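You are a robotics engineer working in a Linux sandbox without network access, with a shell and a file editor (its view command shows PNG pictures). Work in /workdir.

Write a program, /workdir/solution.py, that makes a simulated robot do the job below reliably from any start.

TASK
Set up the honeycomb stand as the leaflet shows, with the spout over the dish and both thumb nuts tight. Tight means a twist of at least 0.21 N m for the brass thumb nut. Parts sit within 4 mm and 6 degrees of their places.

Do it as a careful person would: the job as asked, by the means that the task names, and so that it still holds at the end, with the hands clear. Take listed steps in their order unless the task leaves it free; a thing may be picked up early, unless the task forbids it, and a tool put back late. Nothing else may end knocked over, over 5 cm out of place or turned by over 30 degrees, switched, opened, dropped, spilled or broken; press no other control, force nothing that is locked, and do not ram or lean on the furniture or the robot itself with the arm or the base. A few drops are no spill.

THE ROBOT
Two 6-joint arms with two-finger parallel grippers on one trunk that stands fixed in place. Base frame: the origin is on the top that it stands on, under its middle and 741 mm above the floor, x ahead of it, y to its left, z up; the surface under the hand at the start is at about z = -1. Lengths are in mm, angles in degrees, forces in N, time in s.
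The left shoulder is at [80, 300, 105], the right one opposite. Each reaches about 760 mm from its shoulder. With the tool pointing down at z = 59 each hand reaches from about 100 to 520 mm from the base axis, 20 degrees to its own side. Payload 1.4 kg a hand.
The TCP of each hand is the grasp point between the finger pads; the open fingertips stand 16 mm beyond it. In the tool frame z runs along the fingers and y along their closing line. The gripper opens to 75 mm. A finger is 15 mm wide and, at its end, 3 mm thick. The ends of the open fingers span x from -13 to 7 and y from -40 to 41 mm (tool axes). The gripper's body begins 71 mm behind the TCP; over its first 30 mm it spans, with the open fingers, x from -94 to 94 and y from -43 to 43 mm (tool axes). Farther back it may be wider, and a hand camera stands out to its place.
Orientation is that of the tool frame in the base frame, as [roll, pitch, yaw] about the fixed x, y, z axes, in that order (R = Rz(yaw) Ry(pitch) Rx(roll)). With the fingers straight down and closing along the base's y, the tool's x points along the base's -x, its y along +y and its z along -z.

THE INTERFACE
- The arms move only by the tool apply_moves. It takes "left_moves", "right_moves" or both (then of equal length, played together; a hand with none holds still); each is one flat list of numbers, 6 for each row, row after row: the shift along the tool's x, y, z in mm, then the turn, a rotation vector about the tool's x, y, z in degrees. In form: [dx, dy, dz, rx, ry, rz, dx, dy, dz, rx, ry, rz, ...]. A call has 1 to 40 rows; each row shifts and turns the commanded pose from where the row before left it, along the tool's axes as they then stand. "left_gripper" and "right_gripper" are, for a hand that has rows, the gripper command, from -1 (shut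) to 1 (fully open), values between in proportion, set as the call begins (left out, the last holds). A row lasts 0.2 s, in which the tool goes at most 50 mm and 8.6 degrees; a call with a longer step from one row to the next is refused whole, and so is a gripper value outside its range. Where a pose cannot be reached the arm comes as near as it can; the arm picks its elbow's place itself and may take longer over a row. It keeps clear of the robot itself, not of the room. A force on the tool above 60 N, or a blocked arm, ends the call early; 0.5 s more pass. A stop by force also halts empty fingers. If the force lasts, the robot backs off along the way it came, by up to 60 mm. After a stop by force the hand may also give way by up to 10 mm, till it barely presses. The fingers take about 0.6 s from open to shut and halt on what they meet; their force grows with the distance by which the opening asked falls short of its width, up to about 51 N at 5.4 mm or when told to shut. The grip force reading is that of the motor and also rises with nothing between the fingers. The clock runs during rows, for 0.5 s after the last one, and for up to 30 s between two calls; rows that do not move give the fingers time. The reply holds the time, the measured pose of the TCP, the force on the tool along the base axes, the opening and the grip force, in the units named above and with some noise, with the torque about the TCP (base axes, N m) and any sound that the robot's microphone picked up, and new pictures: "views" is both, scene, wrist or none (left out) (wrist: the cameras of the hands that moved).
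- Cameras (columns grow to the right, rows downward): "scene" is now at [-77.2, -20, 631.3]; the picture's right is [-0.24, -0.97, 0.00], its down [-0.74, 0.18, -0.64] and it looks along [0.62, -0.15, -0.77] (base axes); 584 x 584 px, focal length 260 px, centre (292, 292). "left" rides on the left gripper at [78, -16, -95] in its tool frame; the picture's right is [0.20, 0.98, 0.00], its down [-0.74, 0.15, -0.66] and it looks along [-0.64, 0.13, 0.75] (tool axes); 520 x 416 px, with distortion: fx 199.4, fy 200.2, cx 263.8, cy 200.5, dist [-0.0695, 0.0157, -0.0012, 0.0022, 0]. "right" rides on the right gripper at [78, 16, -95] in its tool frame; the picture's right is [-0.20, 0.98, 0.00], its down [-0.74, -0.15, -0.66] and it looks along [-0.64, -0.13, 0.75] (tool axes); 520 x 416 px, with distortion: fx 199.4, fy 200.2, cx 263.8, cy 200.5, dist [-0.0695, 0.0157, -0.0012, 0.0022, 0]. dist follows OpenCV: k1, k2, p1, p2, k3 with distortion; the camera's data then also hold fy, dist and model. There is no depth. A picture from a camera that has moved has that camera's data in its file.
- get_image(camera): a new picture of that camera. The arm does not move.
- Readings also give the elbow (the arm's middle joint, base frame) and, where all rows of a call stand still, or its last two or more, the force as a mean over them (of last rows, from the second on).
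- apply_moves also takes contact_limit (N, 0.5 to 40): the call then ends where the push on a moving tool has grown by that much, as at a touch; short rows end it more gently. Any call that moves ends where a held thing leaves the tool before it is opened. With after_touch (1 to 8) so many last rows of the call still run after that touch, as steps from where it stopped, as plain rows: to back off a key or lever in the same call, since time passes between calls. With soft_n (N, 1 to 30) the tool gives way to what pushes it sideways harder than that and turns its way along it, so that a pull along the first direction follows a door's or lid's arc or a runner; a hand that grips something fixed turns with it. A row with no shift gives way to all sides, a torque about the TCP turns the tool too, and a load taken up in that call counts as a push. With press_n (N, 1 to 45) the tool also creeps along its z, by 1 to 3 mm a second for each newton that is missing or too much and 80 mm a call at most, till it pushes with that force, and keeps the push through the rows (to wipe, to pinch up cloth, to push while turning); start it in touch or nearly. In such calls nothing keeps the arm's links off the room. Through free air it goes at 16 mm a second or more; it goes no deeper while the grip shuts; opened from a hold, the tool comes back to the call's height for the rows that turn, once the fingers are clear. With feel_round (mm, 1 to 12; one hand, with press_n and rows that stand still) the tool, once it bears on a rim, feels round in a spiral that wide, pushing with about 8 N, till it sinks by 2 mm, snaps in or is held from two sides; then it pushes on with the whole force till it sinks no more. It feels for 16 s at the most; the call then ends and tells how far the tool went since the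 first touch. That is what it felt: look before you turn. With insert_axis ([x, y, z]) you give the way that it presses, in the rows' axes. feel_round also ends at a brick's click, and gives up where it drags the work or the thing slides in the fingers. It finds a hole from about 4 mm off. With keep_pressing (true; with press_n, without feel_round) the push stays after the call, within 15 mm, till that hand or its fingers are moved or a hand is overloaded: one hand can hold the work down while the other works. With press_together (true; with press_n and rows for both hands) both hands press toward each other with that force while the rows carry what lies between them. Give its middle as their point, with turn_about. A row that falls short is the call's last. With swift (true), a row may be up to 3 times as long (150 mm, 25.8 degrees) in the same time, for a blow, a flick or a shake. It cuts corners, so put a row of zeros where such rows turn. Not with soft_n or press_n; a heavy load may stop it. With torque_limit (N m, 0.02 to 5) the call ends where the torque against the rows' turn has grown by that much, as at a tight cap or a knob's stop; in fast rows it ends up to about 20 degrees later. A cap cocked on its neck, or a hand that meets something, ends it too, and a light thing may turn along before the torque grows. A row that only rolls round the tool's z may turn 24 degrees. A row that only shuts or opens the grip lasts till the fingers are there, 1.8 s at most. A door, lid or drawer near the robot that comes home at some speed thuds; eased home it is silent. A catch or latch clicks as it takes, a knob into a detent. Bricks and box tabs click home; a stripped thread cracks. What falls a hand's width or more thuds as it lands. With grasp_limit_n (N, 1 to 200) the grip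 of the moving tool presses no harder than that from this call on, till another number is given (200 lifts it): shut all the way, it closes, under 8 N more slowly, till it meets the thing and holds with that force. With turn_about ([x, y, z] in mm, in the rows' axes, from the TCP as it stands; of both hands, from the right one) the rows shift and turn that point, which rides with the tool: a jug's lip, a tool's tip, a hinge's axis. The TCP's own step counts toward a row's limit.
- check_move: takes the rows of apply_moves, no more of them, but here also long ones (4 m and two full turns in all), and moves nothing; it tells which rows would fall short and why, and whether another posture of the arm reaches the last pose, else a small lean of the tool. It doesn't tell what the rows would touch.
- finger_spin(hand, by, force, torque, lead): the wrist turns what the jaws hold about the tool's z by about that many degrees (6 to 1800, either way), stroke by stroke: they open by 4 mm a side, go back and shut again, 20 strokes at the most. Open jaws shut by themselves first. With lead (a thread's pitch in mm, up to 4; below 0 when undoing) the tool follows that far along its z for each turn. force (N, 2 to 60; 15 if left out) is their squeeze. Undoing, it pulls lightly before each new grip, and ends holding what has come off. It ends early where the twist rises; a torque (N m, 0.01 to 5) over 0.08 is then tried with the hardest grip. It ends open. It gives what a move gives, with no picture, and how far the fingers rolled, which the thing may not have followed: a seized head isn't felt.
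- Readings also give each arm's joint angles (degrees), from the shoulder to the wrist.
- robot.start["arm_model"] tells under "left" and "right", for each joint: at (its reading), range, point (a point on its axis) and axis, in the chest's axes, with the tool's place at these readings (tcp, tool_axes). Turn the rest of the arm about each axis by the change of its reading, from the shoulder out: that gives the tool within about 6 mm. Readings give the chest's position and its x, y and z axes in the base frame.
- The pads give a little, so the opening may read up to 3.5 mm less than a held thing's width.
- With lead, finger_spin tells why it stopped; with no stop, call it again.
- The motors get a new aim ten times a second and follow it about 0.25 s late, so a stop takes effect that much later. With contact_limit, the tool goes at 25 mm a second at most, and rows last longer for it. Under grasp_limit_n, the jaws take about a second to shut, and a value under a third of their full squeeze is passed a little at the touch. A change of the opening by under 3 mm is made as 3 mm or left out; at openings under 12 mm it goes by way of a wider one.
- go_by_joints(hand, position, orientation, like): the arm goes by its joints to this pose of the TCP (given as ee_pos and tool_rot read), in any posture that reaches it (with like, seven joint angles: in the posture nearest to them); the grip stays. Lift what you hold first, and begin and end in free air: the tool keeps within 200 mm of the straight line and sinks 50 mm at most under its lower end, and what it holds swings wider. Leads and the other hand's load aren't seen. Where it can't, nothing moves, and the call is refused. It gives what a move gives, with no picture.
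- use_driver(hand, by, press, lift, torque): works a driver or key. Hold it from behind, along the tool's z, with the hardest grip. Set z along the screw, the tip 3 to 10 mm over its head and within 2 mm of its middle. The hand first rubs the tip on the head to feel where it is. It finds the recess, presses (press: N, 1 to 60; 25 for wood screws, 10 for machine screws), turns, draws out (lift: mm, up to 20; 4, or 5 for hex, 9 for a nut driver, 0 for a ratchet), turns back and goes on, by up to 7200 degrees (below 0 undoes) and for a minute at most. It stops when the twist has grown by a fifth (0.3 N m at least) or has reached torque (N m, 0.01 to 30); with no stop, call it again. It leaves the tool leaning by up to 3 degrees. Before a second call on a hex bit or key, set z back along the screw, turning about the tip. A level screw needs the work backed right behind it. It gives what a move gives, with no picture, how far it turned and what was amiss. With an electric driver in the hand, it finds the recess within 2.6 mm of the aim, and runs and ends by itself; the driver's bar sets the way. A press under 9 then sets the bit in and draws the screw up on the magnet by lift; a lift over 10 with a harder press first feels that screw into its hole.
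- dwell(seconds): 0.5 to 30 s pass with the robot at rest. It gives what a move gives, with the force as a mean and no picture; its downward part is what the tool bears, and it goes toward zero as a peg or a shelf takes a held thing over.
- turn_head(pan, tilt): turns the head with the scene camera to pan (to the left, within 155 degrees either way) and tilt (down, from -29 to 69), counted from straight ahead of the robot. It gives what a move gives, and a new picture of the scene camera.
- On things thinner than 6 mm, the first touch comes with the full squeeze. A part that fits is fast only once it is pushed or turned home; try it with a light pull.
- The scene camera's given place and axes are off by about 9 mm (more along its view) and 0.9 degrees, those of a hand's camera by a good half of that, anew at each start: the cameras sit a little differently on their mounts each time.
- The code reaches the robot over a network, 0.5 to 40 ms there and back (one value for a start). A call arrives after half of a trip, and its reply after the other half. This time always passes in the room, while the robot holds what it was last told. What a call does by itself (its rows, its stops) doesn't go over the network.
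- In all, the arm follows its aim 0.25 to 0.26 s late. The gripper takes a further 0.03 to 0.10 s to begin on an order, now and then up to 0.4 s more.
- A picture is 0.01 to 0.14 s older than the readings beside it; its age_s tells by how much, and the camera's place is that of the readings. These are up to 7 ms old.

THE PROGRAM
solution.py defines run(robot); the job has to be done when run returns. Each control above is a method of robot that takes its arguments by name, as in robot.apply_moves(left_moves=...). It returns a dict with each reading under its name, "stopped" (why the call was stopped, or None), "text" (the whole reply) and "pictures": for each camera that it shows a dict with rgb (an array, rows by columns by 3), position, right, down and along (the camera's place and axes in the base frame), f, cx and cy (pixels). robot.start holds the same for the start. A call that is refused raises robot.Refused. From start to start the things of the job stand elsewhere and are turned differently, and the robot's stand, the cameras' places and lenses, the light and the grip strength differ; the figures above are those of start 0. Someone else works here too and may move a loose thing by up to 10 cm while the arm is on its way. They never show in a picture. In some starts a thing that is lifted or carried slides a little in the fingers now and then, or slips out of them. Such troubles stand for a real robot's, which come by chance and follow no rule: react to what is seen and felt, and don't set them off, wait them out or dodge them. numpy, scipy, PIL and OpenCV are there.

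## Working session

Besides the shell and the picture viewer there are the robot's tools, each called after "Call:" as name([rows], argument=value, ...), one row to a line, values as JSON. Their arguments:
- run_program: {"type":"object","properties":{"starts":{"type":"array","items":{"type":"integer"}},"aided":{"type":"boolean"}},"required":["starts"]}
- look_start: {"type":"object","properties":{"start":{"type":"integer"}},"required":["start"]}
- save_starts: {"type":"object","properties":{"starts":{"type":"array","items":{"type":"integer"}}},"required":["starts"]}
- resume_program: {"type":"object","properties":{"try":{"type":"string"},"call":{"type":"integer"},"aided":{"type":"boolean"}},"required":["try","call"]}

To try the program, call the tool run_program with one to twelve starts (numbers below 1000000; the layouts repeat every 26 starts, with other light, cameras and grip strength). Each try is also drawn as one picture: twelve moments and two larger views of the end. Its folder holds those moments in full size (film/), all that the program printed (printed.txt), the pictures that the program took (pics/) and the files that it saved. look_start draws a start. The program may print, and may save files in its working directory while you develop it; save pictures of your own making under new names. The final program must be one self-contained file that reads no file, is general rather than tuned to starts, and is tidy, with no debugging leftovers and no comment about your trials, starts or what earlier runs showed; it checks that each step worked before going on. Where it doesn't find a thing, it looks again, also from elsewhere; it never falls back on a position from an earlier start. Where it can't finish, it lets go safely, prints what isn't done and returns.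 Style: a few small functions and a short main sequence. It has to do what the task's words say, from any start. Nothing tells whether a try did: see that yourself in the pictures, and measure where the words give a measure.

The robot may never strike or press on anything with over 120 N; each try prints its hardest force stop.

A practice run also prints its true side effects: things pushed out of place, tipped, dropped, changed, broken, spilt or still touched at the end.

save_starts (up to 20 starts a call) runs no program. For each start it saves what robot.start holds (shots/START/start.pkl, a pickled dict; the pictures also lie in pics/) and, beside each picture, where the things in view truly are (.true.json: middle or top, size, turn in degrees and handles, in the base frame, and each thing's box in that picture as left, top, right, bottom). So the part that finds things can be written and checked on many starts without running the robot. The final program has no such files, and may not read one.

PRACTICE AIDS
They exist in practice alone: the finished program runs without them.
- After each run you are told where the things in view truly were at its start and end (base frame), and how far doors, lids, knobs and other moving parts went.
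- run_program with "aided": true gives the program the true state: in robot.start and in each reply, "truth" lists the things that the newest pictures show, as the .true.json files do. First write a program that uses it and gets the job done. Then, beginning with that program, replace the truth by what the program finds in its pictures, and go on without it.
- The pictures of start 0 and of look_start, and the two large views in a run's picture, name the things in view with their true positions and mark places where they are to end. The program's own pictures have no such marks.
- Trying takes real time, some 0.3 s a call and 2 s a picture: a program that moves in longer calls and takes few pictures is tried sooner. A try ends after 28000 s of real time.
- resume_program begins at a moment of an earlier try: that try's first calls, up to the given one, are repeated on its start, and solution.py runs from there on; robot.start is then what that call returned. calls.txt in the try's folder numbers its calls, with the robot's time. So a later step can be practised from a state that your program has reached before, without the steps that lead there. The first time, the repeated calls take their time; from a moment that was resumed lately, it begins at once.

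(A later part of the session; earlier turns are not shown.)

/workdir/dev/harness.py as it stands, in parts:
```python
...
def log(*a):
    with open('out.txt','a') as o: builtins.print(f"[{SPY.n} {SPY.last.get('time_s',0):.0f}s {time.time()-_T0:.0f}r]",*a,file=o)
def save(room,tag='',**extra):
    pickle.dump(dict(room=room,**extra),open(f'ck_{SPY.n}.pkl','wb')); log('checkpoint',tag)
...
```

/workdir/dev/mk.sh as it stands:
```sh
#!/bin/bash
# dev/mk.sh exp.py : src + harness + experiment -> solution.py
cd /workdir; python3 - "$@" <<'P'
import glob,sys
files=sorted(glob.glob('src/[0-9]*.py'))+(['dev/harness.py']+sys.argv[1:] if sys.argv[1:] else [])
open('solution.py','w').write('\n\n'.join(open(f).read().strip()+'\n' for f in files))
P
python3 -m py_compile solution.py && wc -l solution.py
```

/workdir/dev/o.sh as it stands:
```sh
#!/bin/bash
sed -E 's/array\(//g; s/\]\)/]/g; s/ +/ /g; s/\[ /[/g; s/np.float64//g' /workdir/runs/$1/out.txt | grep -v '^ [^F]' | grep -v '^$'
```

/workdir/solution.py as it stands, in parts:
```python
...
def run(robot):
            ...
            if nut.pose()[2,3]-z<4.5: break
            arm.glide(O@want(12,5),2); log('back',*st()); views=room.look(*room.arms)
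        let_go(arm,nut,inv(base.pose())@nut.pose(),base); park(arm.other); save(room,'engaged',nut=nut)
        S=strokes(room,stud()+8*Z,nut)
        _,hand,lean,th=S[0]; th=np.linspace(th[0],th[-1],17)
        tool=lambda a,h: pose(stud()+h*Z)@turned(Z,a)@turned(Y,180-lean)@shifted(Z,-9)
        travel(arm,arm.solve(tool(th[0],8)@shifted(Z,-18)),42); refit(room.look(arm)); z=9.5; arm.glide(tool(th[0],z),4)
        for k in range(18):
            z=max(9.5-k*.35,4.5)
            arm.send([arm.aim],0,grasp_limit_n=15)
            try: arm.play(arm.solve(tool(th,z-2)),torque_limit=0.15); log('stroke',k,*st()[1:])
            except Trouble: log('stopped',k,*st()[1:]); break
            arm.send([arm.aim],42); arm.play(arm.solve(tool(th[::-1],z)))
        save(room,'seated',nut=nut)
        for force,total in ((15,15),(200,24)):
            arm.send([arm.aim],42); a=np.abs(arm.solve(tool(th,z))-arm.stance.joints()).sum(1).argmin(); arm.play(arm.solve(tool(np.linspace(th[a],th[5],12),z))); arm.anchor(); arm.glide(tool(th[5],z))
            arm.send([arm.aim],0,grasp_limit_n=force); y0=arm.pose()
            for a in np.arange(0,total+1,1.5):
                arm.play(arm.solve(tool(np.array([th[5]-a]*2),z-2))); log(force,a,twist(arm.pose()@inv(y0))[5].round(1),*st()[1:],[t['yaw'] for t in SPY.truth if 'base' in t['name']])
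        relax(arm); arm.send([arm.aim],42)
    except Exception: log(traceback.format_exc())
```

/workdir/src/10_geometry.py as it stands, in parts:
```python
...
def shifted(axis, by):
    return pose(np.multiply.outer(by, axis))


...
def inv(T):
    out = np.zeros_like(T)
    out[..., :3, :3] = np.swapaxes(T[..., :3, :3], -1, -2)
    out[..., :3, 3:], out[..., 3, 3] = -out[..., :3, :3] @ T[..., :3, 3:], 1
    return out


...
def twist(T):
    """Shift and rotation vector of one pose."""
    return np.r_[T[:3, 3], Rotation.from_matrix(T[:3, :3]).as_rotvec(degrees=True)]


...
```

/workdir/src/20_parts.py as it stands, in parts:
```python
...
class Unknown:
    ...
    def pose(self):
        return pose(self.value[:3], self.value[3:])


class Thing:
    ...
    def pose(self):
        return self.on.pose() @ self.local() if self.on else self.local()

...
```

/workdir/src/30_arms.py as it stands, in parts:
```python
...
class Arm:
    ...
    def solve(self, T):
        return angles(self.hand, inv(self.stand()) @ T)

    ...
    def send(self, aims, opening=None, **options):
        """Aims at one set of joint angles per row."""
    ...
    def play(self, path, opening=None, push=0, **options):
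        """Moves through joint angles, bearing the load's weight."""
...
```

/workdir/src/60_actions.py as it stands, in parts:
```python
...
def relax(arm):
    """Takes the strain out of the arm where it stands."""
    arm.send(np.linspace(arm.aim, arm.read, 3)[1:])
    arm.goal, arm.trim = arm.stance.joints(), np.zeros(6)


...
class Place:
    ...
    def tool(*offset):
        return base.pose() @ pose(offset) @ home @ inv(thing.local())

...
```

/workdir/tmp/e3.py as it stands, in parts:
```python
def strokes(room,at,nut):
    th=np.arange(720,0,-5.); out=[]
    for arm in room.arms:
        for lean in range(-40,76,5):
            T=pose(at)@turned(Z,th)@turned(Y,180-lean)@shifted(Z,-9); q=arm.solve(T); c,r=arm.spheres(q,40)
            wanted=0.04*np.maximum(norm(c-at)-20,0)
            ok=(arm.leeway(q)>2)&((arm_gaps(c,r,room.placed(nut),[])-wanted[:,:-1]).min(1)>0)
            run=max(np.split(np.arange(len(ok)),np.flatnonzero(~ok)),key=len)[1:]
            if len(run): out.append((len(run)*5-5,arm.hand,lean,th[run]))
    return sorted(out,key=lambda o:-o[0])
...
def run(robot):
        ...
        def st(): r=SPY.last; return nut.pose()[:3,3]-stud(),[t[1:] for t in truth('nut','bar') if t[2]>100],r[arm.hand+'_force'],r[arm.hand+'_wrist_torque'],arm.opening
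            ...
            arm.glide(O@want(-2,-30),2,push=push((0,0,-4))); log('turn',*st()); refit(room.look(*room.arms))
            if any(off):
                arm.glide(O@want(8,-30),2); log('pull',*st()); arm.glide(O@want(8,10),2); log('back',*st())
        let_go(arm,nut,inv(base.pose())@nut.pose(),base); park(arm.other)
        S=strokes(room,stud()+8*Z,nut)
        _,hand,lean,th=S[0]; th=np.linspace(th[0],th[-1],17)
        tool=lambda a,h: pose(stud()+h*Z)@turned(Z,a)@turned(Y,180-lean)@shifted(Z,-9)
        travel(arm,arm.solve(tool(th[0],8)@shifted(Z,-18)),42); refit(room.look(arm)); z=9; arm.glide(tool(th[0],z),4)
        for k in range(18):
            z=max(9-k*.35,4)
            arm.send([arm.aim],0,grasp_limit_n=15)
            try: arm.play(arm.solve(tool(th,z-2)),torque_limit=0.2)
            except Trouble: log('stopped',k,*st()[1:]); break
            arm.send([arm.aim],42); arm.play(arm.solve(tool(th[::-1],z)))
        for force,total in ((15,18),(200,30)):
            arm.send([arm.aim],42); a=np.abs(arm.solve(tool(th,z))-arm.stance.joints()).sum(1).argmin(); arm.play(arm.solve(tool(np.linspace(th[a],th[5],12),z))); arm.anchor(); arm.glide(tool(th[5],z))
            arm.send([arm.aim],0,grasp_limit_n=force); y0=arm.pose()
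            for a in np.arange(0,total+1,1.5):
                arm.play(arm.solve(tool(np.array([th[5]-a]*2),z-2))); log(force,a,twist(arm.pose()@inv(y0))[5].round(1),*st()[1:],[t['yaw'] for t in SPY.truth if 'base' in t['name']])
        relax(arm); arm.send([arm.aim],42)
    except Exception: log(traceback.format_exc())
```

```bash
cd /workdir && ls runs | tail -1; dev/o.sh $(ls runs | tail -1) | cut -c1-220
```

```text
017_start5
[225 561s 33r] fit [-0.34 -3.03 11.18] [([-0.7, 27.9, 205.0], 199, 0.0, 0), ([113.8, 26.1, 236.0], 228, -176.0, 1)] [-1.0, 0.1, -2.3] [-0.02, -0.02, -0.02] 26.9
[230 566s 39r] OFF [0. -0.] [0.04 -0. 1.72] [([-0.7, 27.9, 205.0], 199, 0.0, 0), ([114.5, 29.0, 227.0], 219, -175.0, 1)] [-0.1, -0.1, -0.8] [-0.01, 0.04, -0.07] 26.9
[231 567s 41r] touch [-2.16 -0.72 -0.28] [([-1.7, 28.1, 205.0], 199, 0.0, 0), ([112.3, 28.5, 225.0], 217, -175.0, 1)] [1.2, 0.2, 3.3] [-0.16, 0.18, 0.0] 26.9
[232 569s 44r] turn [-2.49 -0.73 -0.92] [([-1.7, 28.1, 205.0], 199, 0.0, 0), ([111.5, 29.7, 225.0], 217, 155.0, 1)] [-1.5, -0.8, 1.9] [0.02, 0.12, 0.06] 26.9
[233 570s 47r] pull [-0.48 0.44 0.11] [([0.5, 28.6, 205.0], 199, 0.0, 0), ([113.7, 30.2, 225.0], 217, 155.0, 0)] [-0.4, 0.3, -5.0] [0.06, -0.21, 0.06] 26.9
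[237 582s 55r] checkpoint engaged
[239 588s 60r] fit [0.42 -2.12 -0.85] [([0.5, 28.6, 205.0], 199, 0.0, 0), ([113.5, 29.2, 225.0], 217, 155.0, 0)] [0.0, -0.4, 0.5] [-0.01, 0.0, 0.0] 40.7
[242 596s 71r] stroke 0 [([0.2, 27.7, 205.0], 199, 0.0, 0), ([114.2, 28.0, 225.0], 217, 30.0, 0)] [-1.2, -1.5, -0.5] [-0.07, 0.02, 0.08] 27.7
[246 608s 85r] stroke 1 [([1.2, 27.4, 205.0], 199, 0.0, 0), ([113.3, 28.2, 224.0], 216, -94.0, 0)] [-1.6, -2.3, -0.5] [-0.07, 0.03, 0.01] 27.1
[250 618s 96r] stroke 2 [([1.2, 27.4, 205.0], 199, 0.0, 0), ([114.2, 28.0, 224.0], 216, 142.0, 0)] [-2.4, -1.7, 0.7] [-0.13, -0.1, 0.04] 26.0
[254 629s 108r] stroke 3 [([1.2, 27.4, 205.0], 199, 0.0, 0), ([114.2, 28.0, 224.0], 215, 17.0, 0)] [-1.8, -2.7, -0.8] [-0.1, -0.1, 0.04] 26.7
[258 640s 122r] stroke 4 [([1.2, 27.4, 205.0], 199, 0.0, 0), ([114.2, 28.0, 223.0], 215, -107.0, 0)] [-2.2, -3.2, -0.3] [-0.13, -0.13, 0.07] 27.5
[262 650s 133r] stroke 5 [([1.2, 27.4, 205.0], 199, 0.0, 0), ([114.2, 28.0, 223.0], 215, 128.0, 0)] [-0.5, -0.6, -0.6] [-0.16, -0.08, 0.08] 27.3
[266 661s 145r] stroke 6 [([1.2, 27.4, 205.0], 199, -1.0, 0), ([114.0, 27.0, 223.0], 214, 4.0, 0)] [-1.6, -1.9, 0.0] [-0.02, -0.05, 0.05] 26.5
[270 672s 159r] stroke 7 [([1.0, 26.5, 205.0], 199, -1.0, 0), ([114.0, 27.0, 222.0], 214, -121.0, 1)] [-1.8, -2.4, -1.0] [-0.1, 0.03, 0.06] 26.2
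[274 683s 173r] stroke 8 [([1.2, 27.4, 205.0], 199, -1.0, 1), ([114.0, 27.0, 222.0], 214, 114.0, 1)] [-1.5, -2.6, 0.6] [-0.03, 0.01, 0.07] 27.3
[278 694s 187r] stroke 9 [([1.0, 26.5, 205.0], 199, -1.0, 0), ([114.0, 27.0, 222.0], 213, -10.0, 1)] [-1.4, -1.1, 0.2] [-0.05, 0.08, 0.06] 27.7
[282 704s 201r] stroke 10 [([1.0, 26.5, 205.0], 199, -1.0, 0), ([114.0, 27.0, 221.0], 213, -134.0, 1)] [-1.9, -1.0, -0.3] [-0.08, 0.05, 0.06] 26.9
[286 716s 222r] STOP stopped in row 17 (right hand): the torque grew by the amount asked; the commanded pose is now the measured one
[286 716s 222r] TEXT stopped in row 17 (right hand): the torque grew by the amount asked; the commanded pose is now the measured one
[287 716s 223r] stopped 11 [([-0.7, 27.9, 205.0], 199, 0.0, 1), ([115.0, 26.8, 221.0], 213, 106.0, 1)] [0.6, 0.1, -0.1] [-0.04, -0.06, 0.0] 25.8
[287 716s 223r] checkpoint seated
[292 724s 231r] 15 0.0 -0.1 [([-1.5, 29.1, 205.0], 199, 0.0, 0), ([113.5, 29.2, 221.0], 213, 106.0, 0)] [1.0, 0.2, 2.7] [-0.01, 0.11, -0.05] 27.1 [13.0]
[293 725s 232r] 15 1.5 -1.4 [([-0.5, 28.9, 205.0], 199, 0.0, 0), ([113.3, 28.2, 221.0], 213, 104.0, 0)] [0.1, -0.5, 0.6] [-0.07, 0.07, 0.01] 27.1 [13.0]
[294 726s 234r] 15 3.0 -2.7 [([-0.5, 28.9, 205.0], 199, 0.0, 0), ([113.5, 29.2, 221.0], 213, 103.0, 0)] [0.6, 0.3, 1.5] [-0.02, 0.09, 0.02] 27.1 [13.0]
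[295 726s 235r] 15 4.5 -4.4 [([-0.5, 28.9, 205.0], 199, 0.0, 0), ([113.3, 28.2, 221.0], 213, 101.0, 0)] [1.4, -0.6, 1.8] [-0.05, 0.07, 0.01] 27.1 [13.0]
[296 728s 237r] 15 6.0 -5.9 [([-0.5, 28.9, 205.0], 199, 0.0, 0), ([114.5, 29.0, 221.0], 213, 100.0, 0)] [0.7, 0.2, 0.8] [-0.01, 0.04, 0.05] 27.1 [13.0]
[297 728s 238r] 15 7.5 -7.4 [([-0.5, 28.9, 205.0], 199, 0.0, 0), ([114.5, 29.0, 221.0], 213, 99.0, 0)] [-0.8, -0.2, 0.2] [0.04, 0.03, 0.02] 27.1 [13.0]
[298 729s 240r] 15 9.0 -8.9 [([-0.5, 28.9, 205.0], 199, 0.0, 0), ([113.3, 28.2, 221.0], 213, 97.0, 0)] [0.9, 0.8, 1.8] [-0.09, 0.07, 0.02] 27.1 [13.0]
[299 730s 241r] 15 10.5 -10.2 [([-0.5, 28.9, 205.0], 199, 0.0, 0), ([114.5, 29.0, 221.0], 213, 96.0, 0)] [0.5, -0.1, 1.3] [-0.06, 0.01, 0.04] 27.1 [13.0]
[300 731s 243r] 15 12.0 -11.5 [([-0.5, 28.9, 205.0], 199, 0.0, 0), ([113.3, 28.2, 221.0], 213, 94.0, 0)] [0.9, 0.2, 1.6] [-0.1, 0.08, 0.02] 27.1 [13.0]
[301 732s 245r] 15 13.5 -13.0 [([-0.5, 28.9, 205.0], 199, 0.0, 0), ([114.5, 29.0, 221.0], 213, 93.0, 0)] [-0.2, -0.2, 1.4] [-0.04, 0.0, 0.07] 27.1 [13.0]
[302 733s 247r] 15 15.0 -14.8 [([-0.5, 28.9, 205.0], 199, 0.0, 0), ([114.5, 29.0, 221.0], 213, 91.0, 0)] [0.7, 1.0, 1.7] [-0.1, 0.1, 0.05] 27.1 [13.0]
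[307 740s 255r] 200 0.0 -0.1 [([-0.5, 28.9, 205.0], 199, 0.0, 0), ([113.5, 29.2, 221.0], 213, 91.0, 0)] [0.0, 0.6, 0.6] [0.08, 0.11, 0.01] 25.4 [13.0]
[308 741s 256r] 200 1.5 -0.9 [([-0.5, 28.9, 205.0], 199, 0.0, 0), ([113.5, 29.2, 221.0], 213, 90.0, 0)] [-0.7, -0.1, -0.4] [0.03, 0.0, 0.02] 25.4 [13.0]
[309 742s 258r] 200 3.0 -2.5 [([-0.5, 28.9, 205.0], 199, 0.0, 0), ([114.5, 29.0, 221.0], 213, 89.0, 0)] [2.0, -0.2, 4.1] [-0.19, 0.14, 0.04] 25.4 [13.0]
[310 743s 260r] 200 4.5 -3.8 [([-0.5, 28.9, 205.0], 199, 0.0, 0), ([114.5, 29.0, 221.0], 213, 88.0, 0)] [0.6, -0.7, 0.5] [0.01, -0.03, 0.02] 25.4 [13.0]
[311 744s 262r] 200 6.0 -5.5 [([-0.5, 28.9, 205.0], 199, 0.0, 0), ([114.2, 28.0, 221.0], 213, 86.0, 0)] [0.5, 0.3, 2.2] [-0.13, 0.04, 0.02] 25.4 [13.0]
[312 745s 264r] 200 7.5 -7.0 [([-0.5, 28.9, 205.0], 199, 0.0, 0), ([114.5, 29.0, 221.0], 213, 85.0, 0)] [0.5, 0.8, 1.6] [-0.05, -0.03, 0.03] 25.4 [13.0]
[313 746s 266r] 200 9.0 -8.2 [([-0.5, 28.9, 205.0], 199, 0.0, 0), ([114.2, 28.0, 221.0], 213, 83.0, 0)] [0.5, 0.5, 2.8] [-0.08, 0.11, 0.02] 25.4 [13.0]
[314 746s 267r] 200 10.5 -10.0 [([-0.5, 28.9, 205.0], 199, 0.0, 0), ([114.5, 29.0, 221.0], 213, 82.0, 0)] [0.0, -0.4, 1.8] [-0.14, 0.07, 0.01] 25.4 [13.0]
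[315 747s 269r] 200 12.0 -11.4 [([-0.5, 28.9, 205.0], 199, 0.0, 0), ([114.5, 29.0, 221.0], 213, 80.0, 0)] [0.4, -0.5, 0.5] [-0.07, 0.01, 0.0] 25.4 [13.0]
[316 748s 271r] 200 13.5 -12.9 [([0.5, 28.6, 205.0], 199, 0.0, 0), ([114.5, 29.0, 221.0], 213, 79.0, 0)] [0.6, 0.6, 1.7] [-0.06, 0.04, 0.03] 25.4 [13.0]
[317 749s 273r] 200 15.0 -14.4 [([0.5, 28.6, 205.0], 199, 0.0, 0), ([114.5, 29.0, 221.0], 213, 77.0, 0)] [-1.1, 0.5, 1.6] [-0.11, 0.01, 0.04] 25.4 [13.0]
[318 750s 275r] 200 16.5 -15.7 [([-0.5, 28.9, 205.0], 199, 0.0, 0), ([114.5, 29.0, 221.0], 213, 76.0, 0)] [0.0, -0.2, 2.2] [-0.06, 0.05, 0.04] 25.4 [13.0]
[319 751s 276r] 200 18.0 -17.2 [([-0.5, 28.9, 205.0], 199, 0.0, 0), ([114.5, 29.0, 221.0], 213, 74.0, 0)] [-0.4, 0.2, 0.7] [-0.13, 0.05, 0.03] 25.4 [13.0]
[320 752s 278r] 200 19.5 -18.9 [([-0.5, 28.9, 205.0], 199, 0.0, 0), ([114.2, 28.0, 221.0], 213, 73.0, 0)] [1.3, 0.0, 1.0] [-0.03, 0.03, 0.06] 25.4 [13.0]
[321 753s 280r] 200 21.0 -20.3 [([-0.5, 28.9, 205.0], 199, 0.0, 0), ([114.5, 29.0, 221.0], 213, 71.0, 0)] [0.0, -0.2, 0.6] [-0.1, 0.07, 0.03] 25.4 [13.0]
[322 754s 282r] 200 22.5 -21.8 [([-0.5, 28.9, 205.0], 199, 0.0, 0), ([114.5, 29.0, 221.0], 213, 70.0, 0)] [0.1, 0.5, 1.9] [-0.08, 0.03, 0.02] 25.4 [13.0]
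[323 755s 284r] 200 24.0 -23.2 [([-0.5, 28.9, 205.0], 199, 0.0, 0), ([114.2, 28.0, 221.0], 213, 69.0, 0)] [0.5, 0.0, 1.1] [-0.08, -0.01, 0.0] 25.4 [13.0]
```

```bash
cd /workdir && python3 - <<'E'
s=open('tmp/e4.py').read()
a=s.index("        save(room,'seated'"); b=s.index("        relax(arm); arm.send([arm.aim],42)")
s=s[:a]+'''        z=5; done=False; th=np.linspace(th[0],th[-1],43)
        for k in range(9):
            arm.send([arm.aim],0,grasp_limit_n=200); y0=arm.pose()
            for a in th:
                arm.play(arm.solve(tool(np.array([a]),z-2))); tq=SPY.last[arm.hand+'_wrist_torque'][2]
                if tq>.11 or a==th[-1]: log(k,round(th[0]-a),twist(arm.pose()@inv(y0))[5].round(1),*st()[1:],[t['yaw'] for t in SPY.truth if 'base' in t['name']])
                if tq>.25: done+=1
                if done>14: break
            if done>14: break
            relax(arm); arm.send([arm.aim],42); arm.play(arm.solve(tool(th[::-3],z)))
'''+s[b:]
s=s.replace("for k in range(18):","for k in range(12):").replace("torque_limit=0.15); log('stroke',k,*st()[1:])","torque_limit=0.4)")
open('tmp/e4.py','w').write(s)
E
dev/mk.sh tmp/e4.py
```

```text
1333 solution.py
```

Call:
resume_program(try="013_start5", call=218, aided=true)

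```text
start 5: the program ran to its end; ended at 872 s after 255 calls; force stops 0; side effects: hc bar is still touched; picture: runs/018_start5/film.png
truly, at the start (base frame, mm): honeycomb stand base middle [319.0, -240.0, 15.0], turned 13.0 degrees; grooved post middle [92.0, -31.0, 103.0], turned -72.0 degrees; grooved post middle [206.0, 24.0, 103.0], turned 140.0 degrees; honey dish middle [187.0, -638.0, 15.0], turned -50.0 degrees; honey gutter middle [422.0, -507.0, 9.0], turned -100.0 degrees; honeycomb frame middle [454.0, 8.0, 54.0], turned -102.0 degrees; top bar middle [318.0, -594.0, 4.0], turned -91.0 degrees; brass thumb nut middle [191.0, -482.0, 6.0], turned 127.0 degrees; post holder middle [316.0, 104.0, 12.0], turned -96.0 degrees; honeycomb stand leaflet middle [630.0, -222.0, 131.0], turned -96.0 degrees; comb holder middle [454.0, 8.0, 9.0], turned -102.0 degrees
truly, at the end (base frame, mm): honeycomb stand base middle [319.0, -240.0, 15.0], turned 13.0 degrees; grooved post middle [205.0, -236.0, 112.0], turned 13.0 degrees; grooved post middle [420.0, -187.0, 112.0], turned -167.0 degrees; honey gutter middle [317.0, -232.0, 84.0], turned 12.0 degrees; honeycomb frame middle [312.0, -211.0, 145.0], turned -167.0 degrees; top bar middle [311.0, -212.0, 203.0], turned 12.0 degrees; brass thumb nut middle [191.0, -482.0, 6.0], turned 127.0 degrees; brass thumb nut middle [424.0, -186.0, 217.0], turned -15.0 degrees; honeycomb stand leaflet middle [630.0, -222.0, 131.0], turned -96.0 degrees; comb holder middle [454.0, 8.0, 9.0], turned -102.0 degrees; post holder middle [316.0, 104.0, 12.0], turned -96.0 degrees
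```

```bash
cd /workdir && dev/o.sh $(ls runs | tail -1) | cut -c1-220
```

```text
[225 562s 34r] fit [-0.43 -3.11 11.01] [([-0.7, 27.9, 205.0], 199, 0.0, 0), ([112.6, 25.3, 236.0], 228, -176.0, 1)] [-0.8, -0.1, -1.4] [0.01, 0.03, 0.04] 26.9
[230 566s 39r] OFF [0. -0.] [-0.06 0.86 1.44] [([-0.7, 27.9, 205.0], 199, 0.0, 0), ([114.5, 29.0, 227.0], 218, -175.0, 1)] [0.4, 0.1, -0.3] [-0.01, 0.04, -0.07] 26.9
[231 567s 41r] touch [-1.84 -0.65 -0.27] [([-1.7, 28.1, 205.0], 199, 0.0, 0), ([112.3, 28.5, 225.0], 217, -175.0, 1)] [3.0, 0.3, 4.2] [-0.17, 0.23, 0.01] 26.9
[232 569s 45r] turn [-2.51 -1.4 -0.8 ] [([-1.7, 28.1, 205.0], 199, 0.0, 0), ([111.3, 28.7, 225.0], 217, 155.0, 1)] [-1.4, -0.3, 1.6] [-0.02, 0.1, 0.05] 26.9
[233 570s 47r] pull [0.25 -0.28 0.02] [([0.5, 28.6, 205.0], 199, 0.0, 0), ([114.5, 29.0, 225.0], 217, 155.0, 0)] [-0.2, 0.5, -4.7] [0.08, -0.22, 0.06] 26.9
[237 582s 56r] checkpoint engaged
[239 588s 61r] fit [-0.67 -2.81 -0.66] [([0.5, 28.6, 205.0], 199, 0.0, 0), ([114.5, 29.0, 225.0], 217, 155.0, 0)] [-0.6, -0.3, -0.9] [0.0, 0.01, 0.01] 40.7
[322 742s 269r] 0 95 -94.6 [([2.2, 27.2, 205.0], 199, 0.0, 1), ([115.0, 26.8, 221.0], 212, 5.0, 1)] [-1.1, -1.5, -0.6] [-0.12, -0.04, 0.12] 26.5 [13.0]
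[332 749s 282r] 0 125 -124.6 [([1.2, 27.4, 205.0], 199, 0.0, 0), ([114.0, 27.0, 221.0], 212, -25.0, 1)] [-2.0, -1.2, 0.3] [0.02, 0.09, 0.05] 26.5 [13.0]
[355 772s 321r] 1 54 -52.6 [([0.5, 28.6, 205.0], 199, -1.0, 0), ([115.2, 27.8, 220.0], 212, -77.0, 0)] [1.5, 0.9, 3.0] [-0.12, 0.02, 0.2] 27.1 [13.0]
[356 773s 323r] 1 57 -55.5 [([0.7, 29.6, 205.0], 199, -1.0, 0), ([114.5, 29.0, 220.0], 212, -80.0, 0)] [-1.6, -1.0, 0.1] [0.05, -0.15, 0.16] 27.1 [13.0]
[357 774s 324r] 1 60 -58.2 [([0.7, 29.6, 205.0], 199, -1.0, 0), ([115.4, 28.8, 220.0], 212, -82.0, 0)] [1.5, 0.2, 1.5] [0.0, -0.16, 0.17] 27.1 [13.0]
[358 774s 326r] 1 62 -61.5 [([0.5, 28.6, 205.0], 199, -1.0, 0), ([115.4, 28.8, 220.0], 212, -86.0, 0)] [0.1, 0.0, 1.2] [-0.05, -0.06, 0.12] 27.1 [13.0]
[360 776s 329r] 1 68 -67.3 [([0.5, 28.6, 205.0], 199, -1.0, 0), ([115.2, 27.8, 220.0], 212, -91.0, 0)] [-0.3, -0.9, -0.6] [-0.02, -0.1, 0.13] 27.1 [13.0]
[361 777s 331r] 1 71 -70.3 [([-0.3, 29.8, 205.0], 199, -1.0, 0), ([114.2, 28.0, 220.0], 212, -95.0, 0)] [0.3, -0.8, -0.3] [-0.06, -0.08, 0.16] 27.1 [13.0]
[362 777s 332r] 1 74 -73.0 [([-0.5, 28.9, 205.0], 199, -1.0, 0), ([114.2, 28.0, 220.0], 212, -97.0, 0)] [-1.7, 0.1, 2.1] [-0.08, 0.14, 0.13] 27.1 [13.0]
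[363 778s 334r] 1 77 -75.9 [([-0.3, 29.8, 205.0], 199, -1.0, 0), ([114.2, 28.0, 220.0], 212, -100.0, 0)] [-0.6, -0.6, 0.7] [-0.04, 0.0, 0.14] 27.1 [13.0]
[364 779s 336r] 1 80 -78.7 [([-0.3, 29.8, 205.0], 199, -1.0, 0), ([114.5, 29.0, 220.0], 212, -103.0, 0)] [-0.6, -0.4, 0.8] [-0.06, 0.07, 0.15] 27.1 [13.0]
[365 780s 337r] 1 83 -82.0 [([0.7, 29.6, 206.0], 199, -1.0, 0), ([115.4, 28.8, 220.0], 212, -106.0, 0)] [-3.4, -1.3, 0.1] [-0.07, -0.06, 0.15] 27.1 [13.0]
[366 780s 339r] 1 86 -85.3 [([0.7, 29.6, 205.0], 199, -1.0, 0), ([115.2, 27.8, 220.0], 212, -109.0, 0)] [-0.7, 0.9, 4.9] [-0.15, 0.22, 0.21] 27.1 [13.0]
[367 781s 341r] 1 89 -88.1 [([0.7, 29.6, 205.0], 199, -1.0, 0), ([115.4, 28.8, 220.0], 212, -112.0, 0)] [-1.7, -1.3, -0.9] [-0.02, -0.02, 0.18] 27.1 [13.0]
[368 782s 342r] 1 92 -90.6 [([0.7, 29.6, 206.0], 199, -2.0, 0), ([115.2, 27.8, 220.0], 212, -115.0, 0)] [-0.9, -1.1, 0.7] [-0.12, 0.03, 0.21] 27.1 [13.0]
[369 783s 344r] 1 95 -94.1 [([0.9, 30.6, 206.0], 199, -2.0, 0), ([115.4, 28.8, 220.0], 212, -118.0, 0)] [-0.3, 0.1, 1.1] [-0.12, 0.03, 0.15] 27.1 [13.0]
[370 783s 345r] 1 98 -96.9 [([-0.3, 29.8, 205.0], 199, -2.0, 0), ([115.2, 27.8, 220.0], 212, -121.0, 0)] [-1.1, -2.3, 0.1] [-0.05, -0.09, 0.25] 27.1 [13.0]
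[371 784s 347r] 1 101 -100.2 [([0.9, 30.6, 206.0], 199, -2.0, 0), ([115.2, 27.8, 220.0], 212, -124.0, 0)] [-1.1, -0.8, 0.2] [-0.02, -0.08, 0.2] 27.1 [13.0]
[372 785s 349r] 1 104 -103.1 [([0.7, 29.6, 206.0], 199, -2.0, 0), ([115.2, 27.8, 220.0], 212, -127.0, 0)] [-0.9, -0.5, 1.5] [-0.08, 0.09, 0.18] 27.1 [13.0]
[373 786s 350r] 1 107 -106.2 [([0.9, 30.6, 206.0], 199, -2.0, 0), ([115.2, 27.8, 220.0], 212, -130.0, 0)] [0.6, 0.1, 2.5] [-0.06, 0.1, 0.21] 27.1 [13.0]
[374 786s 352r] 1 110 -108.9 [([-0.1, 30.8, 206.0], 199, -2.0, 0), ([115.2, 27.8, 220.0], 212, -133.0, 0)] [-2.7, -0.7, 0.1] [-0.08, 0.03, 0.17] 27.1 [13.0]
[375 787s 353r] 1 113 -111.9 [([0.9, 30.6, 206.0], 199, -2.0, 0), ([115.2, 27.8, 220.0], 212, -136.0, 0)] [0.7, 0.4, 4.5] [-0.01, 0.13, 0.22] 27.1 [13.0]
[376 788s 355r] 1 116 -115.0 [([-0.1, 30.8, 206.0], 199, -2.0, 0), ([115.2, 27.8, 220.0], 212, -139.0, 0)] [-0.7, -0.7, 0.1] [-0.02, 0.09, 0.17] 27.1 [13.0]
[377 788s 357r] 1 119 -118.5 [([-0.1, 30.8, 206.0], 199, -3.0, 0), ([115.2, 27.8, 220.0], 212, -143.0, 1)] [-1.9, -2.2, -0.6] [-0.07, -0.02, 0.19] 27.1 [13.0]
[378 789s 358r] 1 122 -120.8 [([-0.1, 30.8, 206.0], 199, -3.0, 0), ([115.0, 26.8, 220.0], 212, -145.0, 0)] [-1.5, -1.8, 0.6] [-0.04, 0.07, 0.15] 27.1 [13.0]
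[379 790s 360r] 1 125 -124.0 [([-0.1, 30.8, 206.0], 199, -3.0, 0), ([115.2, 27.8, 220.0], 212, -148.0, 0)] [-1.8, -2.5, 0.4] [-0.12, 0.02, 0.23] 27.1 [13.0]
[393 806s 385r] 2 27 -26.1 [([0.2, 27.7, 205.0], 199, -1.0, 0), ([114.0, 27.0, 220.0], 212, -174.0, 0)] [2.2, 0.0, 4.3] [-0.13, 0.18, 0.13] 26.5 [13.0]
[395 808s 388r] 2 33 -32.2 [([0.5, 28.6, 205.0], 199, -1.0, 0), ([114.2, 28.0, 220.0], 212, -180.0, 0)] [2.0, -0.5, 3.7] [-0.11, 0.16, 0.12] 26.5 [13.0]
[406 816s 405r] 2 65 -64.3 [([-1.5, 29.1, 205.0], 199, -1.0, 0), ([114.2, 28.0, 220.0], 212, 148.0, 0)] [0.0, 0.1, 2.0] [-0.17, 0.12, 0.13] 26.5 [13.0]
[408 817s 408r] 2 71 -70.3 [([-1.5, 29.1, 205.0], 199, -1.0, 0), ([114.5, 29.0, 220.0], 212, 143.0, 0)] [1.1, 0.0, 2.6] [-0.11, 0.23, 0.14] 26.5 [13.0]
[409 818s 410r] 2 74 -73.5 [([-1.5, 29.1, 205.0], 199, -1.0, 0), ([114.2, 28.0, 220.0], 212, 139.0, 0)] [-1.8, -1.2, -0.7] [-0.12, 0.12, 0.18] 26.5 [13.0]
[410 819s 411r] 2 77 -76.2 [([-1.5, 29.1, 205.0], 199, -1.0, 0), ([114.2, 28.0, 220.0], 212, 137.0, 0)] [-1.3, -1.3, -0.3] [-0.06, 0.14, 0.17] 26.5 [13.0]
[411 820s 413r] 2 80 -79.0 [([-0.5, 28.9, 205.0], 199, -1.0, 0), ([114.5, 29.0, 220.0], 212, 134.0, 0)] [0.9, -1.0, 0.9] [0.03, -0.04, 0.15] 26.5 [13.0]
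[412 820s 415r] 2 83 -82.1 [([-1.5, 29.1, 205.0], 199, -1.0, 0), ([114.5, 29.0, 220.0], 212, 131.0, 0)] [-1.2, -1.7, 1.2] [-0.04, 0.14, 0.15] 26.5 [13.0]
[413 821s 417r] 2 86 -84.9 [([-0.5, 28.9, 205.0], 199, -1.0, 0), ([114.5, 29.0, 220.0], 212, 128.0, 0)] [-0.8, -0.1, -0.2] [-0.03, -0.04, 0.17] 26.5 [13.0]
[414 822s 419r] 2 89 -88.4 [([-1.5, 29.1, 205.0], 199, -1.0, 0), ([114.5, 29.0, 220.0], 212, 124.0, 0)] [-1.2, -1.7, -0.7] [-0.06, 0.06, 0.19] 26.5 [13.0]
[415 823s 421r] 2 92 -91.1 [([-1.5, 29.1, 205.0], 199, -1.0, 0), ([114.5, 29.0, 220.0], 212, 122.0, 0)] [-2.4, -2.2, -0.2] [0.02, -0.09, 0.22] 26.5 [13.0]
[416 823s 423r] 2 95 -93.9 [([-0.3, 29.8, 205.0], 199, -1.0, 0), ([114.5, 29.0, 220.0], 212, 119.0, 0)] [-2.1, -1.1, 0.7] [-0.03, -0.14, 0.19] 26.5 [13.0]
[417 824s 425r] 2 98 -96.6 [([-0.3, 29.8, 205.0], 199, -1.0, 0), ([115.4, 28.8, 220.0], 212, 116.0, 0)] [-0.1, -1.3, 0.4] [-0.01, -0.06, 0.28] 26.5 [13.0]
[418 825s 427r] 2 101 -99.7 [([-0.3, 29.8, 205.0], 199, -1.0, 0), ([115.4, 28.8, 220.0], 212, 113.0, 0)] [-2.3, -3.4, 0.3] [-0.06, -0.16, 0.36] 26.5 [13.0]
[419 826s 429r] 2 104 -103.1 [([-0.3, 29.8, 206.0], 199, -1.0, 0), ([115.4, 28.8, 220.0], 212, 110.0, 0)] [-0.9, -1.1, 0.3] [-0.07, -0.07, 0.15] 26.5 [13.0]
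[420 826s 430r] 2 107 -106.2 [([-0.3, 29.8, 206.0], 199, -1.0, 0), ([115.4, 28.8, 220.0], 212, 107.0, 0)] [-1.4, -1.4, -0.6] [-0.02, -0.07, 0.18] 26.5 [13.0]
[421 827s 432r] 2 110 -109.2 [([-0.3, 29.8, 206.0], 199, -1.0, 0), ([115.4, 28.8, 220.0], 212, 104.0, 0)] [-1.1, -0.2, 0.6] [-0.07, -0.09, 0.19] 26.5 [13.0]
[422 828s 434r] 2 113 -112.4 [([-0.3, 29.8, 206.0], 199, -1.0, 0), ([115.2, 27.8, 220.0], 212, 101.0, 0)] [-1.8, -1.6, -0.9] [-0.03, -0.24, 0.16] 26.5 [13.0]
[423 828s 436r] 2 116 -115.2 [([-0.3, 29.8, 206.0], 199, -2.0, 0), ([115.4, 28.8, 220.0], 212, 98.0, 0)] [-0.3, -1.4, 1.1] [-0.05, -0.03, 0.17] 26.5 [13.0]
[424 829s 438r] 2 119 -118.4 [([-0.3, 29.8, 205.0], 199, -2.0, 0), ([115.2, 27.8, 220.0], 212, 95.0, 0)] [-1.1, -2.7, 0.1] [-0.05, -0.09, 0.22] 26.5 [13.0]
[425 830s 439r] 2 122 -121.6 [([-0.3, 29.8, 205.0], 199, -2.0, 0), ([114.2, 28.0, 220.0], 212, 91.0, 0)] [-1.7, -1.4, 0.0] [-0.04, -0.02, 0.16] 26.5 [13.0]
[426 831s 441r] 2 125 -124.4 [([-0.3, 29.8, 205.0], 199, -2.0, 0), ([114.2, 28.0, 220.0], 212, 89.0, 0)] [-1.9, -3.0, 0.1] [-0.04, -0.09, 0.17] 26.5 [13.0]
[440 847s 476r] 3 27 -25.9 [([-0.5, 28.9, 205.0], 199, -1.0, 0), ([113.3, 28.2, 220.0], 212, 63.0, 0)] [-1.1, -0.3, 0.6] [-0.06, 0.0, 0.15] 25.2 [13.0]
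[444 850s 483r] 3 39 -37.9 [([-0.5, 28.9, 205.0], 199, -1.0, 0), ([114.2, 28.0, 220.0], 212, 51.0, 0)] [1.7, -0.2, 2.2] [-0.05, 0.03, 0.16] 25.2 [13.0]
[448 853s 491r] 3 51 -49.9 [([-1.5, 29.1, 205.0], 199, -1.0, 0), ([114.5, 29.0, 220.0], 212, 39.0, 0)] [2.0, -0.5, 3.2] [0.02, 0.11, 0.18] 25.2 [13.0]
[449 854s 492r] 3 54 -52.4 [([-1.5, 29.1, 205.0], 199, -1.0, 0), ([114.5, 29.0, 220.0], 212, 37.0, 0)] [0.5, -1.0, 3.5] [0.02, 0.06, 0.12] 25.2 [13.0]
[450 855s 494r] 3 57 -55.5 [([-1.5, 29.1, 205.0], 199, -1.0, 0), ([114.5, 29.0, 220.0], 212, 34.0, 0)] [2.3, 1.2, 3.0] [-0.11, 0.21, 0.24] 25.2 [13.0]
[451 855s 496r] 3 60 -58.3 [([-1.3, 30.1, 205.0], 199, -1.0, 0), ([114.5, 29.0, 220.0], 212, 31.0, 0)] [1.5, -0.3, 2.3] [0.08, 0.14, 0.12] 25.2 [13.0]
[452 856s 498r] 3 62 -61.2 [([-1.5, 29.1, 205.0], 199, -1.0, 0), ([114.5, 29.0, 220.0], 212, 28.0, 0)] [1.4, -0.6, 0.6] [-0.02, 0.18, 0.19] 25.2 [13.0]
[453 857s 499r] 3 65 -64.1 [([-1.3, 30.1, 205.0], 199, -1.0, 0), ([113.5, 29.2, 220.0], 212, 25.0, 0)] [2.4, -1.2, 3.5] [-0.06, 0.3, 0.34] 25.2 [13.0]
[454 858s 501r] 3 68 -67.1 [([-1.3, 30.1, 205.0], 199, -1.0, 0), ([114.5, 29.0, 220.0], 212, 22.0, 0)] [0.9, -1.0, 0.9] [0.01, 0.15, 0.24] 25.2 [13.0]
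[455 858s 503r] 3 71 -69.9 [([-1.3, 30.1, 205.0], 199, -1.0, 0), ([114.5, 29.0, 220.0], 211, 20.0, 0)] [0.4, -1.4, 3.1] [-0.03, 0.21, 0.26] 25.2 [13.0]
[456 859s 505r] 3 74 -72.5 [([-1.0, 31.0, 205.0], 199, -2.0, 0), ([114.5, 29.0, 220.0], 211, 17.0, 0)] [0.8, -1.4, 2.8] [0.07, 0.25, 0.27] 25.2 [13.0]
[457 860s 506r] 3 77 -75.6 [([-1.0, 31.0, 205.0], 199, -2.0, 0), ([114.5, 29.0, 219.0], 211, 14.0, 0)] [-0.5, -0.9, 1.2] [-0.11, 0.14, 0.25] 25.2 [13.0]
[458 860s 508r] 3 80 -78.5 [([-1.0, 31.0, 205.0], 199, -2.0, 0), ([114.5, 29.0, 219.0], 211, 11.0, 0)] [-1.3, -0.8, 2.2] [-0.13, 0.18, 0.23] 25.2 [13.0]
[459 861s 510r] 3 83 -81.6 [([-1.0, 31.0, 205.0], 199, -2.0, 0), ([114.5, 29.0, 219.0], 211, 8.0, 0)] [-1.5, -1.3, 1.2] [-0.1, 0.15, 0.27] 25.2 [13.0]
[460 862s 512r] 3 86 -84.3 [([-0.8, 32.0, 206.0], 199, -2.0, 0), ([114.5, 29.0, 219.0], 211, 5.0, 0)] [-0.6, -1.7, 1.9] [-0.08, 0.11, 0.24] 25.2 [13.0]
[461 863s 514r] 3 89 -87.9 [([-0.8, 32.0, 206.0], 199, -2.0, 0), ([114.5, 29.0, 219.0], 211, 2.0, 0)] [-1.6, -2.1, 0.8] [0.02, -0.07, 0.17] 25.2 [13.0]
[462 864s 516r] 3 92 -90.4 [([-0.8, 32.0, 206.0], 199, -2.0, 0), ([114.5, 29.0, 219.0], 211, -1.0, 0)] [0.9, -0.9, -0.4] [0.03, 0.08, 0.28] 25.2 [13.0]
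[463 864s 518r] 3 95 -93.4 [([-0.8, 32.0, 206.0], 199, -2.0, 0), ([114.5, 29.0, 219.0], 211, -4.0, 0)] [-0.1, -1.7, 0.4] [0.03, 0.12, 0.3] 25.2 [13.0]
[464 865s 520r] 3 98 -96.4 [([-0.6, 33.0, 206.0], 199, -3.0, 0), ([115.4, 28.8, 219.0], 211, -7.0, 0)] [-0.3, -1.7, 1.5] [0.08, 0.14, 0.23] 25.2 [13.0]
[465 866s 521r] 3 101 -99.5 [([0.6, 33.7, 206.0], 199, -3.0, 1), ([116.6, 29.5, 219.0], 211, -10.0, 1)] [1.3, 0.2, 2.6] [0.0, -0.08, 0.39] 25.2 [13.0]
[466 866s 523r] 3 104 -101.8 [([0.6, 33.7, 206.0], 199, -3.0, 0), ([115.7, 29.7, 220.0], 211, -12.0, 0)] [-0.3, -2.2, 0.8] [-0.03, -0.07, 0.49] 25.2 [13.0]
[467 867s 525r] 3 107 -104.9 [([0.6, 33.7, 206.0], 199, -3.0, 0), ([115.7, 29.7, 220.0], 211, -16.0, 0)] [-0.8, -1.8, 0.4] [-0.04, 0.09, 0.48] 25.2 [13.0]
[468 868s 527r] 3 110 -108.5 [([0.4, 32.8, 206.0], 199, -3.0, 0), ([115.4, 28.8, 219.0], 211, -19.0, 0)] [0.0, -1.2, 1.4] [0.04, 0.13, 0.27] 25.2 [13.0]
[469 869s 529r] 3 113 -111.6 [([-0.6, 33.0, 206.0], 199, -3.0, 0), ([115.4, 28.8, 219.0], 211, -22.0, 0)] [-0.4, -1.1, 1.2] [-0.06, 0.18, 0.27] 25.2 [13.0]
[470 869s 530r] 3 116 -114.5 [([0.4, 32.8, 206.0], 199, -3.0, 0), ([115.4, 28.8, 219.0], 211, -25.0, 0)] [0.3, -1.5, 0.3] [-0.09, 0.13, 0.27] 25.2 [13.0]
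[471 870s 532r] 3 119 -117.8 [([0.4, 32.8, 206.0], 199, -3.0, 0), ([115.4, 28.8, 219.0], 211, -28.0, 0)] [-1.1, -2.0, 0.1] [-0.03, 0.11, 0.31] 25.2 [13.0]
```

```bash
cd /workdir && python3 - <<'E'
s=open('tmp/e4.py').read()
s=s.replace("@shifted(Z,-9)","@pose((-1.5,0,-11.5))").replace("for k in range(12):","for k in range(16):").replace("z=max(9.5-k*.35,4.5)","z=max(10-k*.35,4.5)").replace("z-2","z").replace("z=5; done","z=4.5; done").replace("if tq>.11","if tq>.14").replace("*st()[1:],[t['yaw']","*st()[1:4],[t['yaw']")
open('tmp/e4.py','w').write(s)
E
dev/mk.sh tmp/e4.py
```

```text
1333 solution.py
```

Call:
resume_program(try="013_start5", call=218, aided=true)

```text
start 5: the program ran to its end; ended at 817 s after 155 calls; force stops 0; side effects: none; picture: runs/019_start5/film.png
truly, at the start (base frame, mm): honeycomb stand base middle [319.0, -240.0, 15.0], turned 13.0 degrees; grooved post middle [92.0, -31.0, 103.0], turned -72.0 degrees; grooved post middle [206.0, 24.0, 103.0], turned 140.0 degrees; honey dish middle [187.0, -638.0, 15.0], turned -50.0 degrees; honey gutter middle [422.0, -507.0, 9.0], turned -100.0 degrees; honeycomb frame middle [454.0, 8.0, 54.0], turned -102.0 degrees; top bar middle [318.0, -594.0, 4.0], turned -91.0 degrees; brass thumb nut middle [191.0, -482.0, 6.0], turned 127.0 degrees; post holder middle [316.0, 104.0, 12.0], turned -96.0 degrees; honeycomb stand leaflet middle [630.0, -222.0, 131.0], turned -96.0 degrees; comb holder middle [454.0, 8.0, 9.0], turned -102.0 degrees
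truly, at the end (base frame, mm): honeycomb stand base middle [319.0, -240.0, 15.0], turned 13.0 degrees; grooved post middle [205.0, -236.0, 112.0], turned 13.0 degrees; grooved post middle [420.0, -187.0, 112.0], turned -168.0 degrees; honey gutter middle [316.0, -232.0, 84.0], turned 12.0 degrees; honeycomb frame middle [312.0, -211.0, 145.0], turned -167.0 degrees; top bar middle [313.0, -211.0, 203.0], turned 12.0 degrees; brass thumb nut middle [424.0, -186.0, 217.0], turned 158.0 degrees; honeycomb stand leaflet middle [630.0, -222.0, 131.0], turned -96.0 degrees; comb holder middle [454.0, 8.0, 9.0], turned -102.0 degrees; post holder middle [316.0, 104.0, 12.0], turned -96.0 degrees
```

```bash
cd /workdir && dev/o.sh $(ls runs | tail -1) | cut -c1-190 | head -50
```

```text
[225 562s 39r] fit [-0.43 -3.11 11.01] [([-0.7, 27.9, 205.0], 199, 0.0, 0), ([112.6, 25.3, 236.0], 228, -176.0, 1)] [-0.8, -0.1, -1.4] [0.01, 0.03, 0.04] 26.9
[230 566s 46r] OFF [0. -0.] [-0.06 0.86 1.44] [([-0.7, 27.9, 205.0], 199, 0.0, 0), ([114.5, 29.0, 227.0], 218, -175.0, 1)] [0.4, 0.1, -0.3] [-0.01, 0.04, -0.07] 26.9
[231 567s 48r] touch [-2.05 -0.81 -0.37] [([-1.7, 28.1, 205.0], 199, 0.0, 0), ([112.3, 28.5, 225.0], 217, -175.0, 1)] [1.2, 0.3, 3.4] [-0.13, 0.17, 0.0] 26.9
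[232 569s 53r] turn [-2.89 -1.4 -0.79] [([-2.7, 28.3, 205.0], 199, 0.0, 0), ([111.3, 28.7, 225.0], 217, 155.0, 1)] [-1.4, -0.2, 2.5] [-0.02, 0.15, 0.05] 26.9
[233 570s 57r] pull [0.28 -0.04 0.11] [([0.5, 28.6, 205.0], 199, 0.0, 0), ([114.7, 30.0, 225.0], 217, 155.0, 0)] [-0.5, 0.4, -5.4] [0.07, -0.27, 0.07] 26.9
[237 582s 67r] checkpoint engaged
[239 588s 72r] fit [-0.37 -2.81 -0.15] [([0.5, 28.6, 205.0], 199, 0.0, 0), ([114.5, 29.0, 225.0], 217, 155.0, 0)] [-0.1, -0.4, 0.4] [-0.01, 0.0, 0.0] 40.7
[348 792s 391r] 0 125 -125.0 [([1.2, 27.4, 206.0], 199, -1.0, 1), ([115.0, 26.8, 219.0], 211, -168.0, 1)] [-0.6, -1.7, 0.2] [-0.05, -0.13, 0.06] [13.0]
[356 804s 409r] 1 9 -8.7 [([1.4, 28.4, 205.0], 199, -1.0, 0), ([114.2, 28.0, 219.0], 211, -175.0, 0)] [4.5, -0.6, 3.6] [-0.44, 0.21, 0.26] [13.0]
[357 805s 410r] 1 12 -11.0 [([1.4, 28.4, 205.0], 199, -1.0, 0), ([114.2, 28.0, 219.0], 211, -178.0, 0)] [-0.9, -0.6, -0.1] [-0.05, -0.07, 0.16] [13.0]
[358 805s 412r] 1 15 -13.8 [([1.4, 28.4, 205.0], 199, -1.0, 0), ([114.2, 28.0, 219.0], 211, 179.0, 0)] [2.0, -1.5, 1.9] [-0.17, 0.02, 0.27] [13.0]
[359 806s 414r] 1 18 -16.5 [([1.4, 28.4, 205.0], 199, -1.0, 0), ([114.2, 28.0, 219.0], 211, 177.0, 0)] [0.5, -0.2, 1.3] [-0.08, -0.07, 0.26] [13.0]
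[360 807s 415r] 1 21 -19.4 [([0.5, 28.6, 205.0], 199, -1.0, 0), ([114.2, 28.0, 219.0], 211, 174.0, 0)] [1.3, -0.1, 2.8] [-0.12, -0.02, 0.32] [13.0]
[361 808s 417r] 1 24 -22.6 [([0.5, 28.6, 205.0], 199, -1.0, 0), ([114.2, 28.0, 219.0], 211, 171.0, 0)] [0.3, -1.0, 2.3] [-0.21, 0.17, 0.26] [13.0]
[362 808s 419r] 1 27 -24.9 [([0.7, 29.6, 205.0], 199, -1.0, 0), ([114.5, 29.0, 219.0], 211, 168.0, 0)] [0.4, -0.2, 1.0] [-0.03, -0.05, 0.48] [13.0]
[363 809s 420r] 1 30 -27.8 [([0.7, 29.6, 205.0], 199, -1.0, 0), ([114.5, 29.0, 219.0], 211, 165.0, 0)] [1.6, -1.8, 1.8] [-0.12, 0.05, 0.3] [13.0]
[364 810s 422r] 1 33 -30.6 [([0.7, 29.6, 205.0], 199, -1.0, 0), ([114.5, 29.0, 219.0], 211, 163.0, 0)] [-2.0, -1.7, -0.5] [0.17, -0.23, 0.45] [13.0]
[365 810s 424r] 1 36 -32.9 [([0.7, 29.6, 205.0], 199, -1.0, 0), ([114.5, 29.0, 219.0], 211, 160.0, 0)] [0.6, -1.5, 2.6] [-0.1, 0.04, 0.61] [13.0]
[366 811s 426r] 1 39 -35.6 [([0.9, 30.6, 205.0], 199, -1.0, 0), ([114.5, 29.0, 219.0], 211, 158.0, 0)] [0.9, -1.5, 1.1] [-0.03, -0.02, 0.62] [13.0]
[367 812s 427r] 1 42 -38.0 [([0.9, 30.6, 205.0], 199, -1.0, 0), ([114.7, 30.0, 219.0], 211, 155.0, 0)] [0.4, -2.6, 1.3] [0.11, 0.01, 0.85] [13.0]
[368 813s 429r] 1 45 -40.7 [([1.1, 31.6, 205.0], 199, -1.0, 0), ([114.7, 30.0, 219.0], 211, 153.0, 0)] [1.3, -1.7, 1.5] [-0.03, -0.03, 0.69] [13.0]
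[369 813s 431r] 1 48 -43.5 [([1.1, 31.6, 205.0], 199, -1.0, 1), ([114.9, 30.9, 219.0], 211, 150.0, 1)] [0.6, -1.0, 1.1] [-0.05, -0.07, 0.69] [13.0]
[370 814s 432r] 1 51 -46.2 [([1.1, 31.6, 205.0], 199, -1.0, 1), ([114.9, 30.9, 219.0], 211, 147.0, 1)] [1.0, -1.5, 1.8] [-0.02, -0.07, 0.74] [13.0]
[371 815s 434r] 1 54 -48.3 [([1.4, 32.5, 205.0], 199, -1.0, 1), ([114.9, 30.9, 219.0], 211, 145.0, 1)] [-1.0, -3.9, 0.2] [0.16, -0.12, 1.11] [13.0]
```

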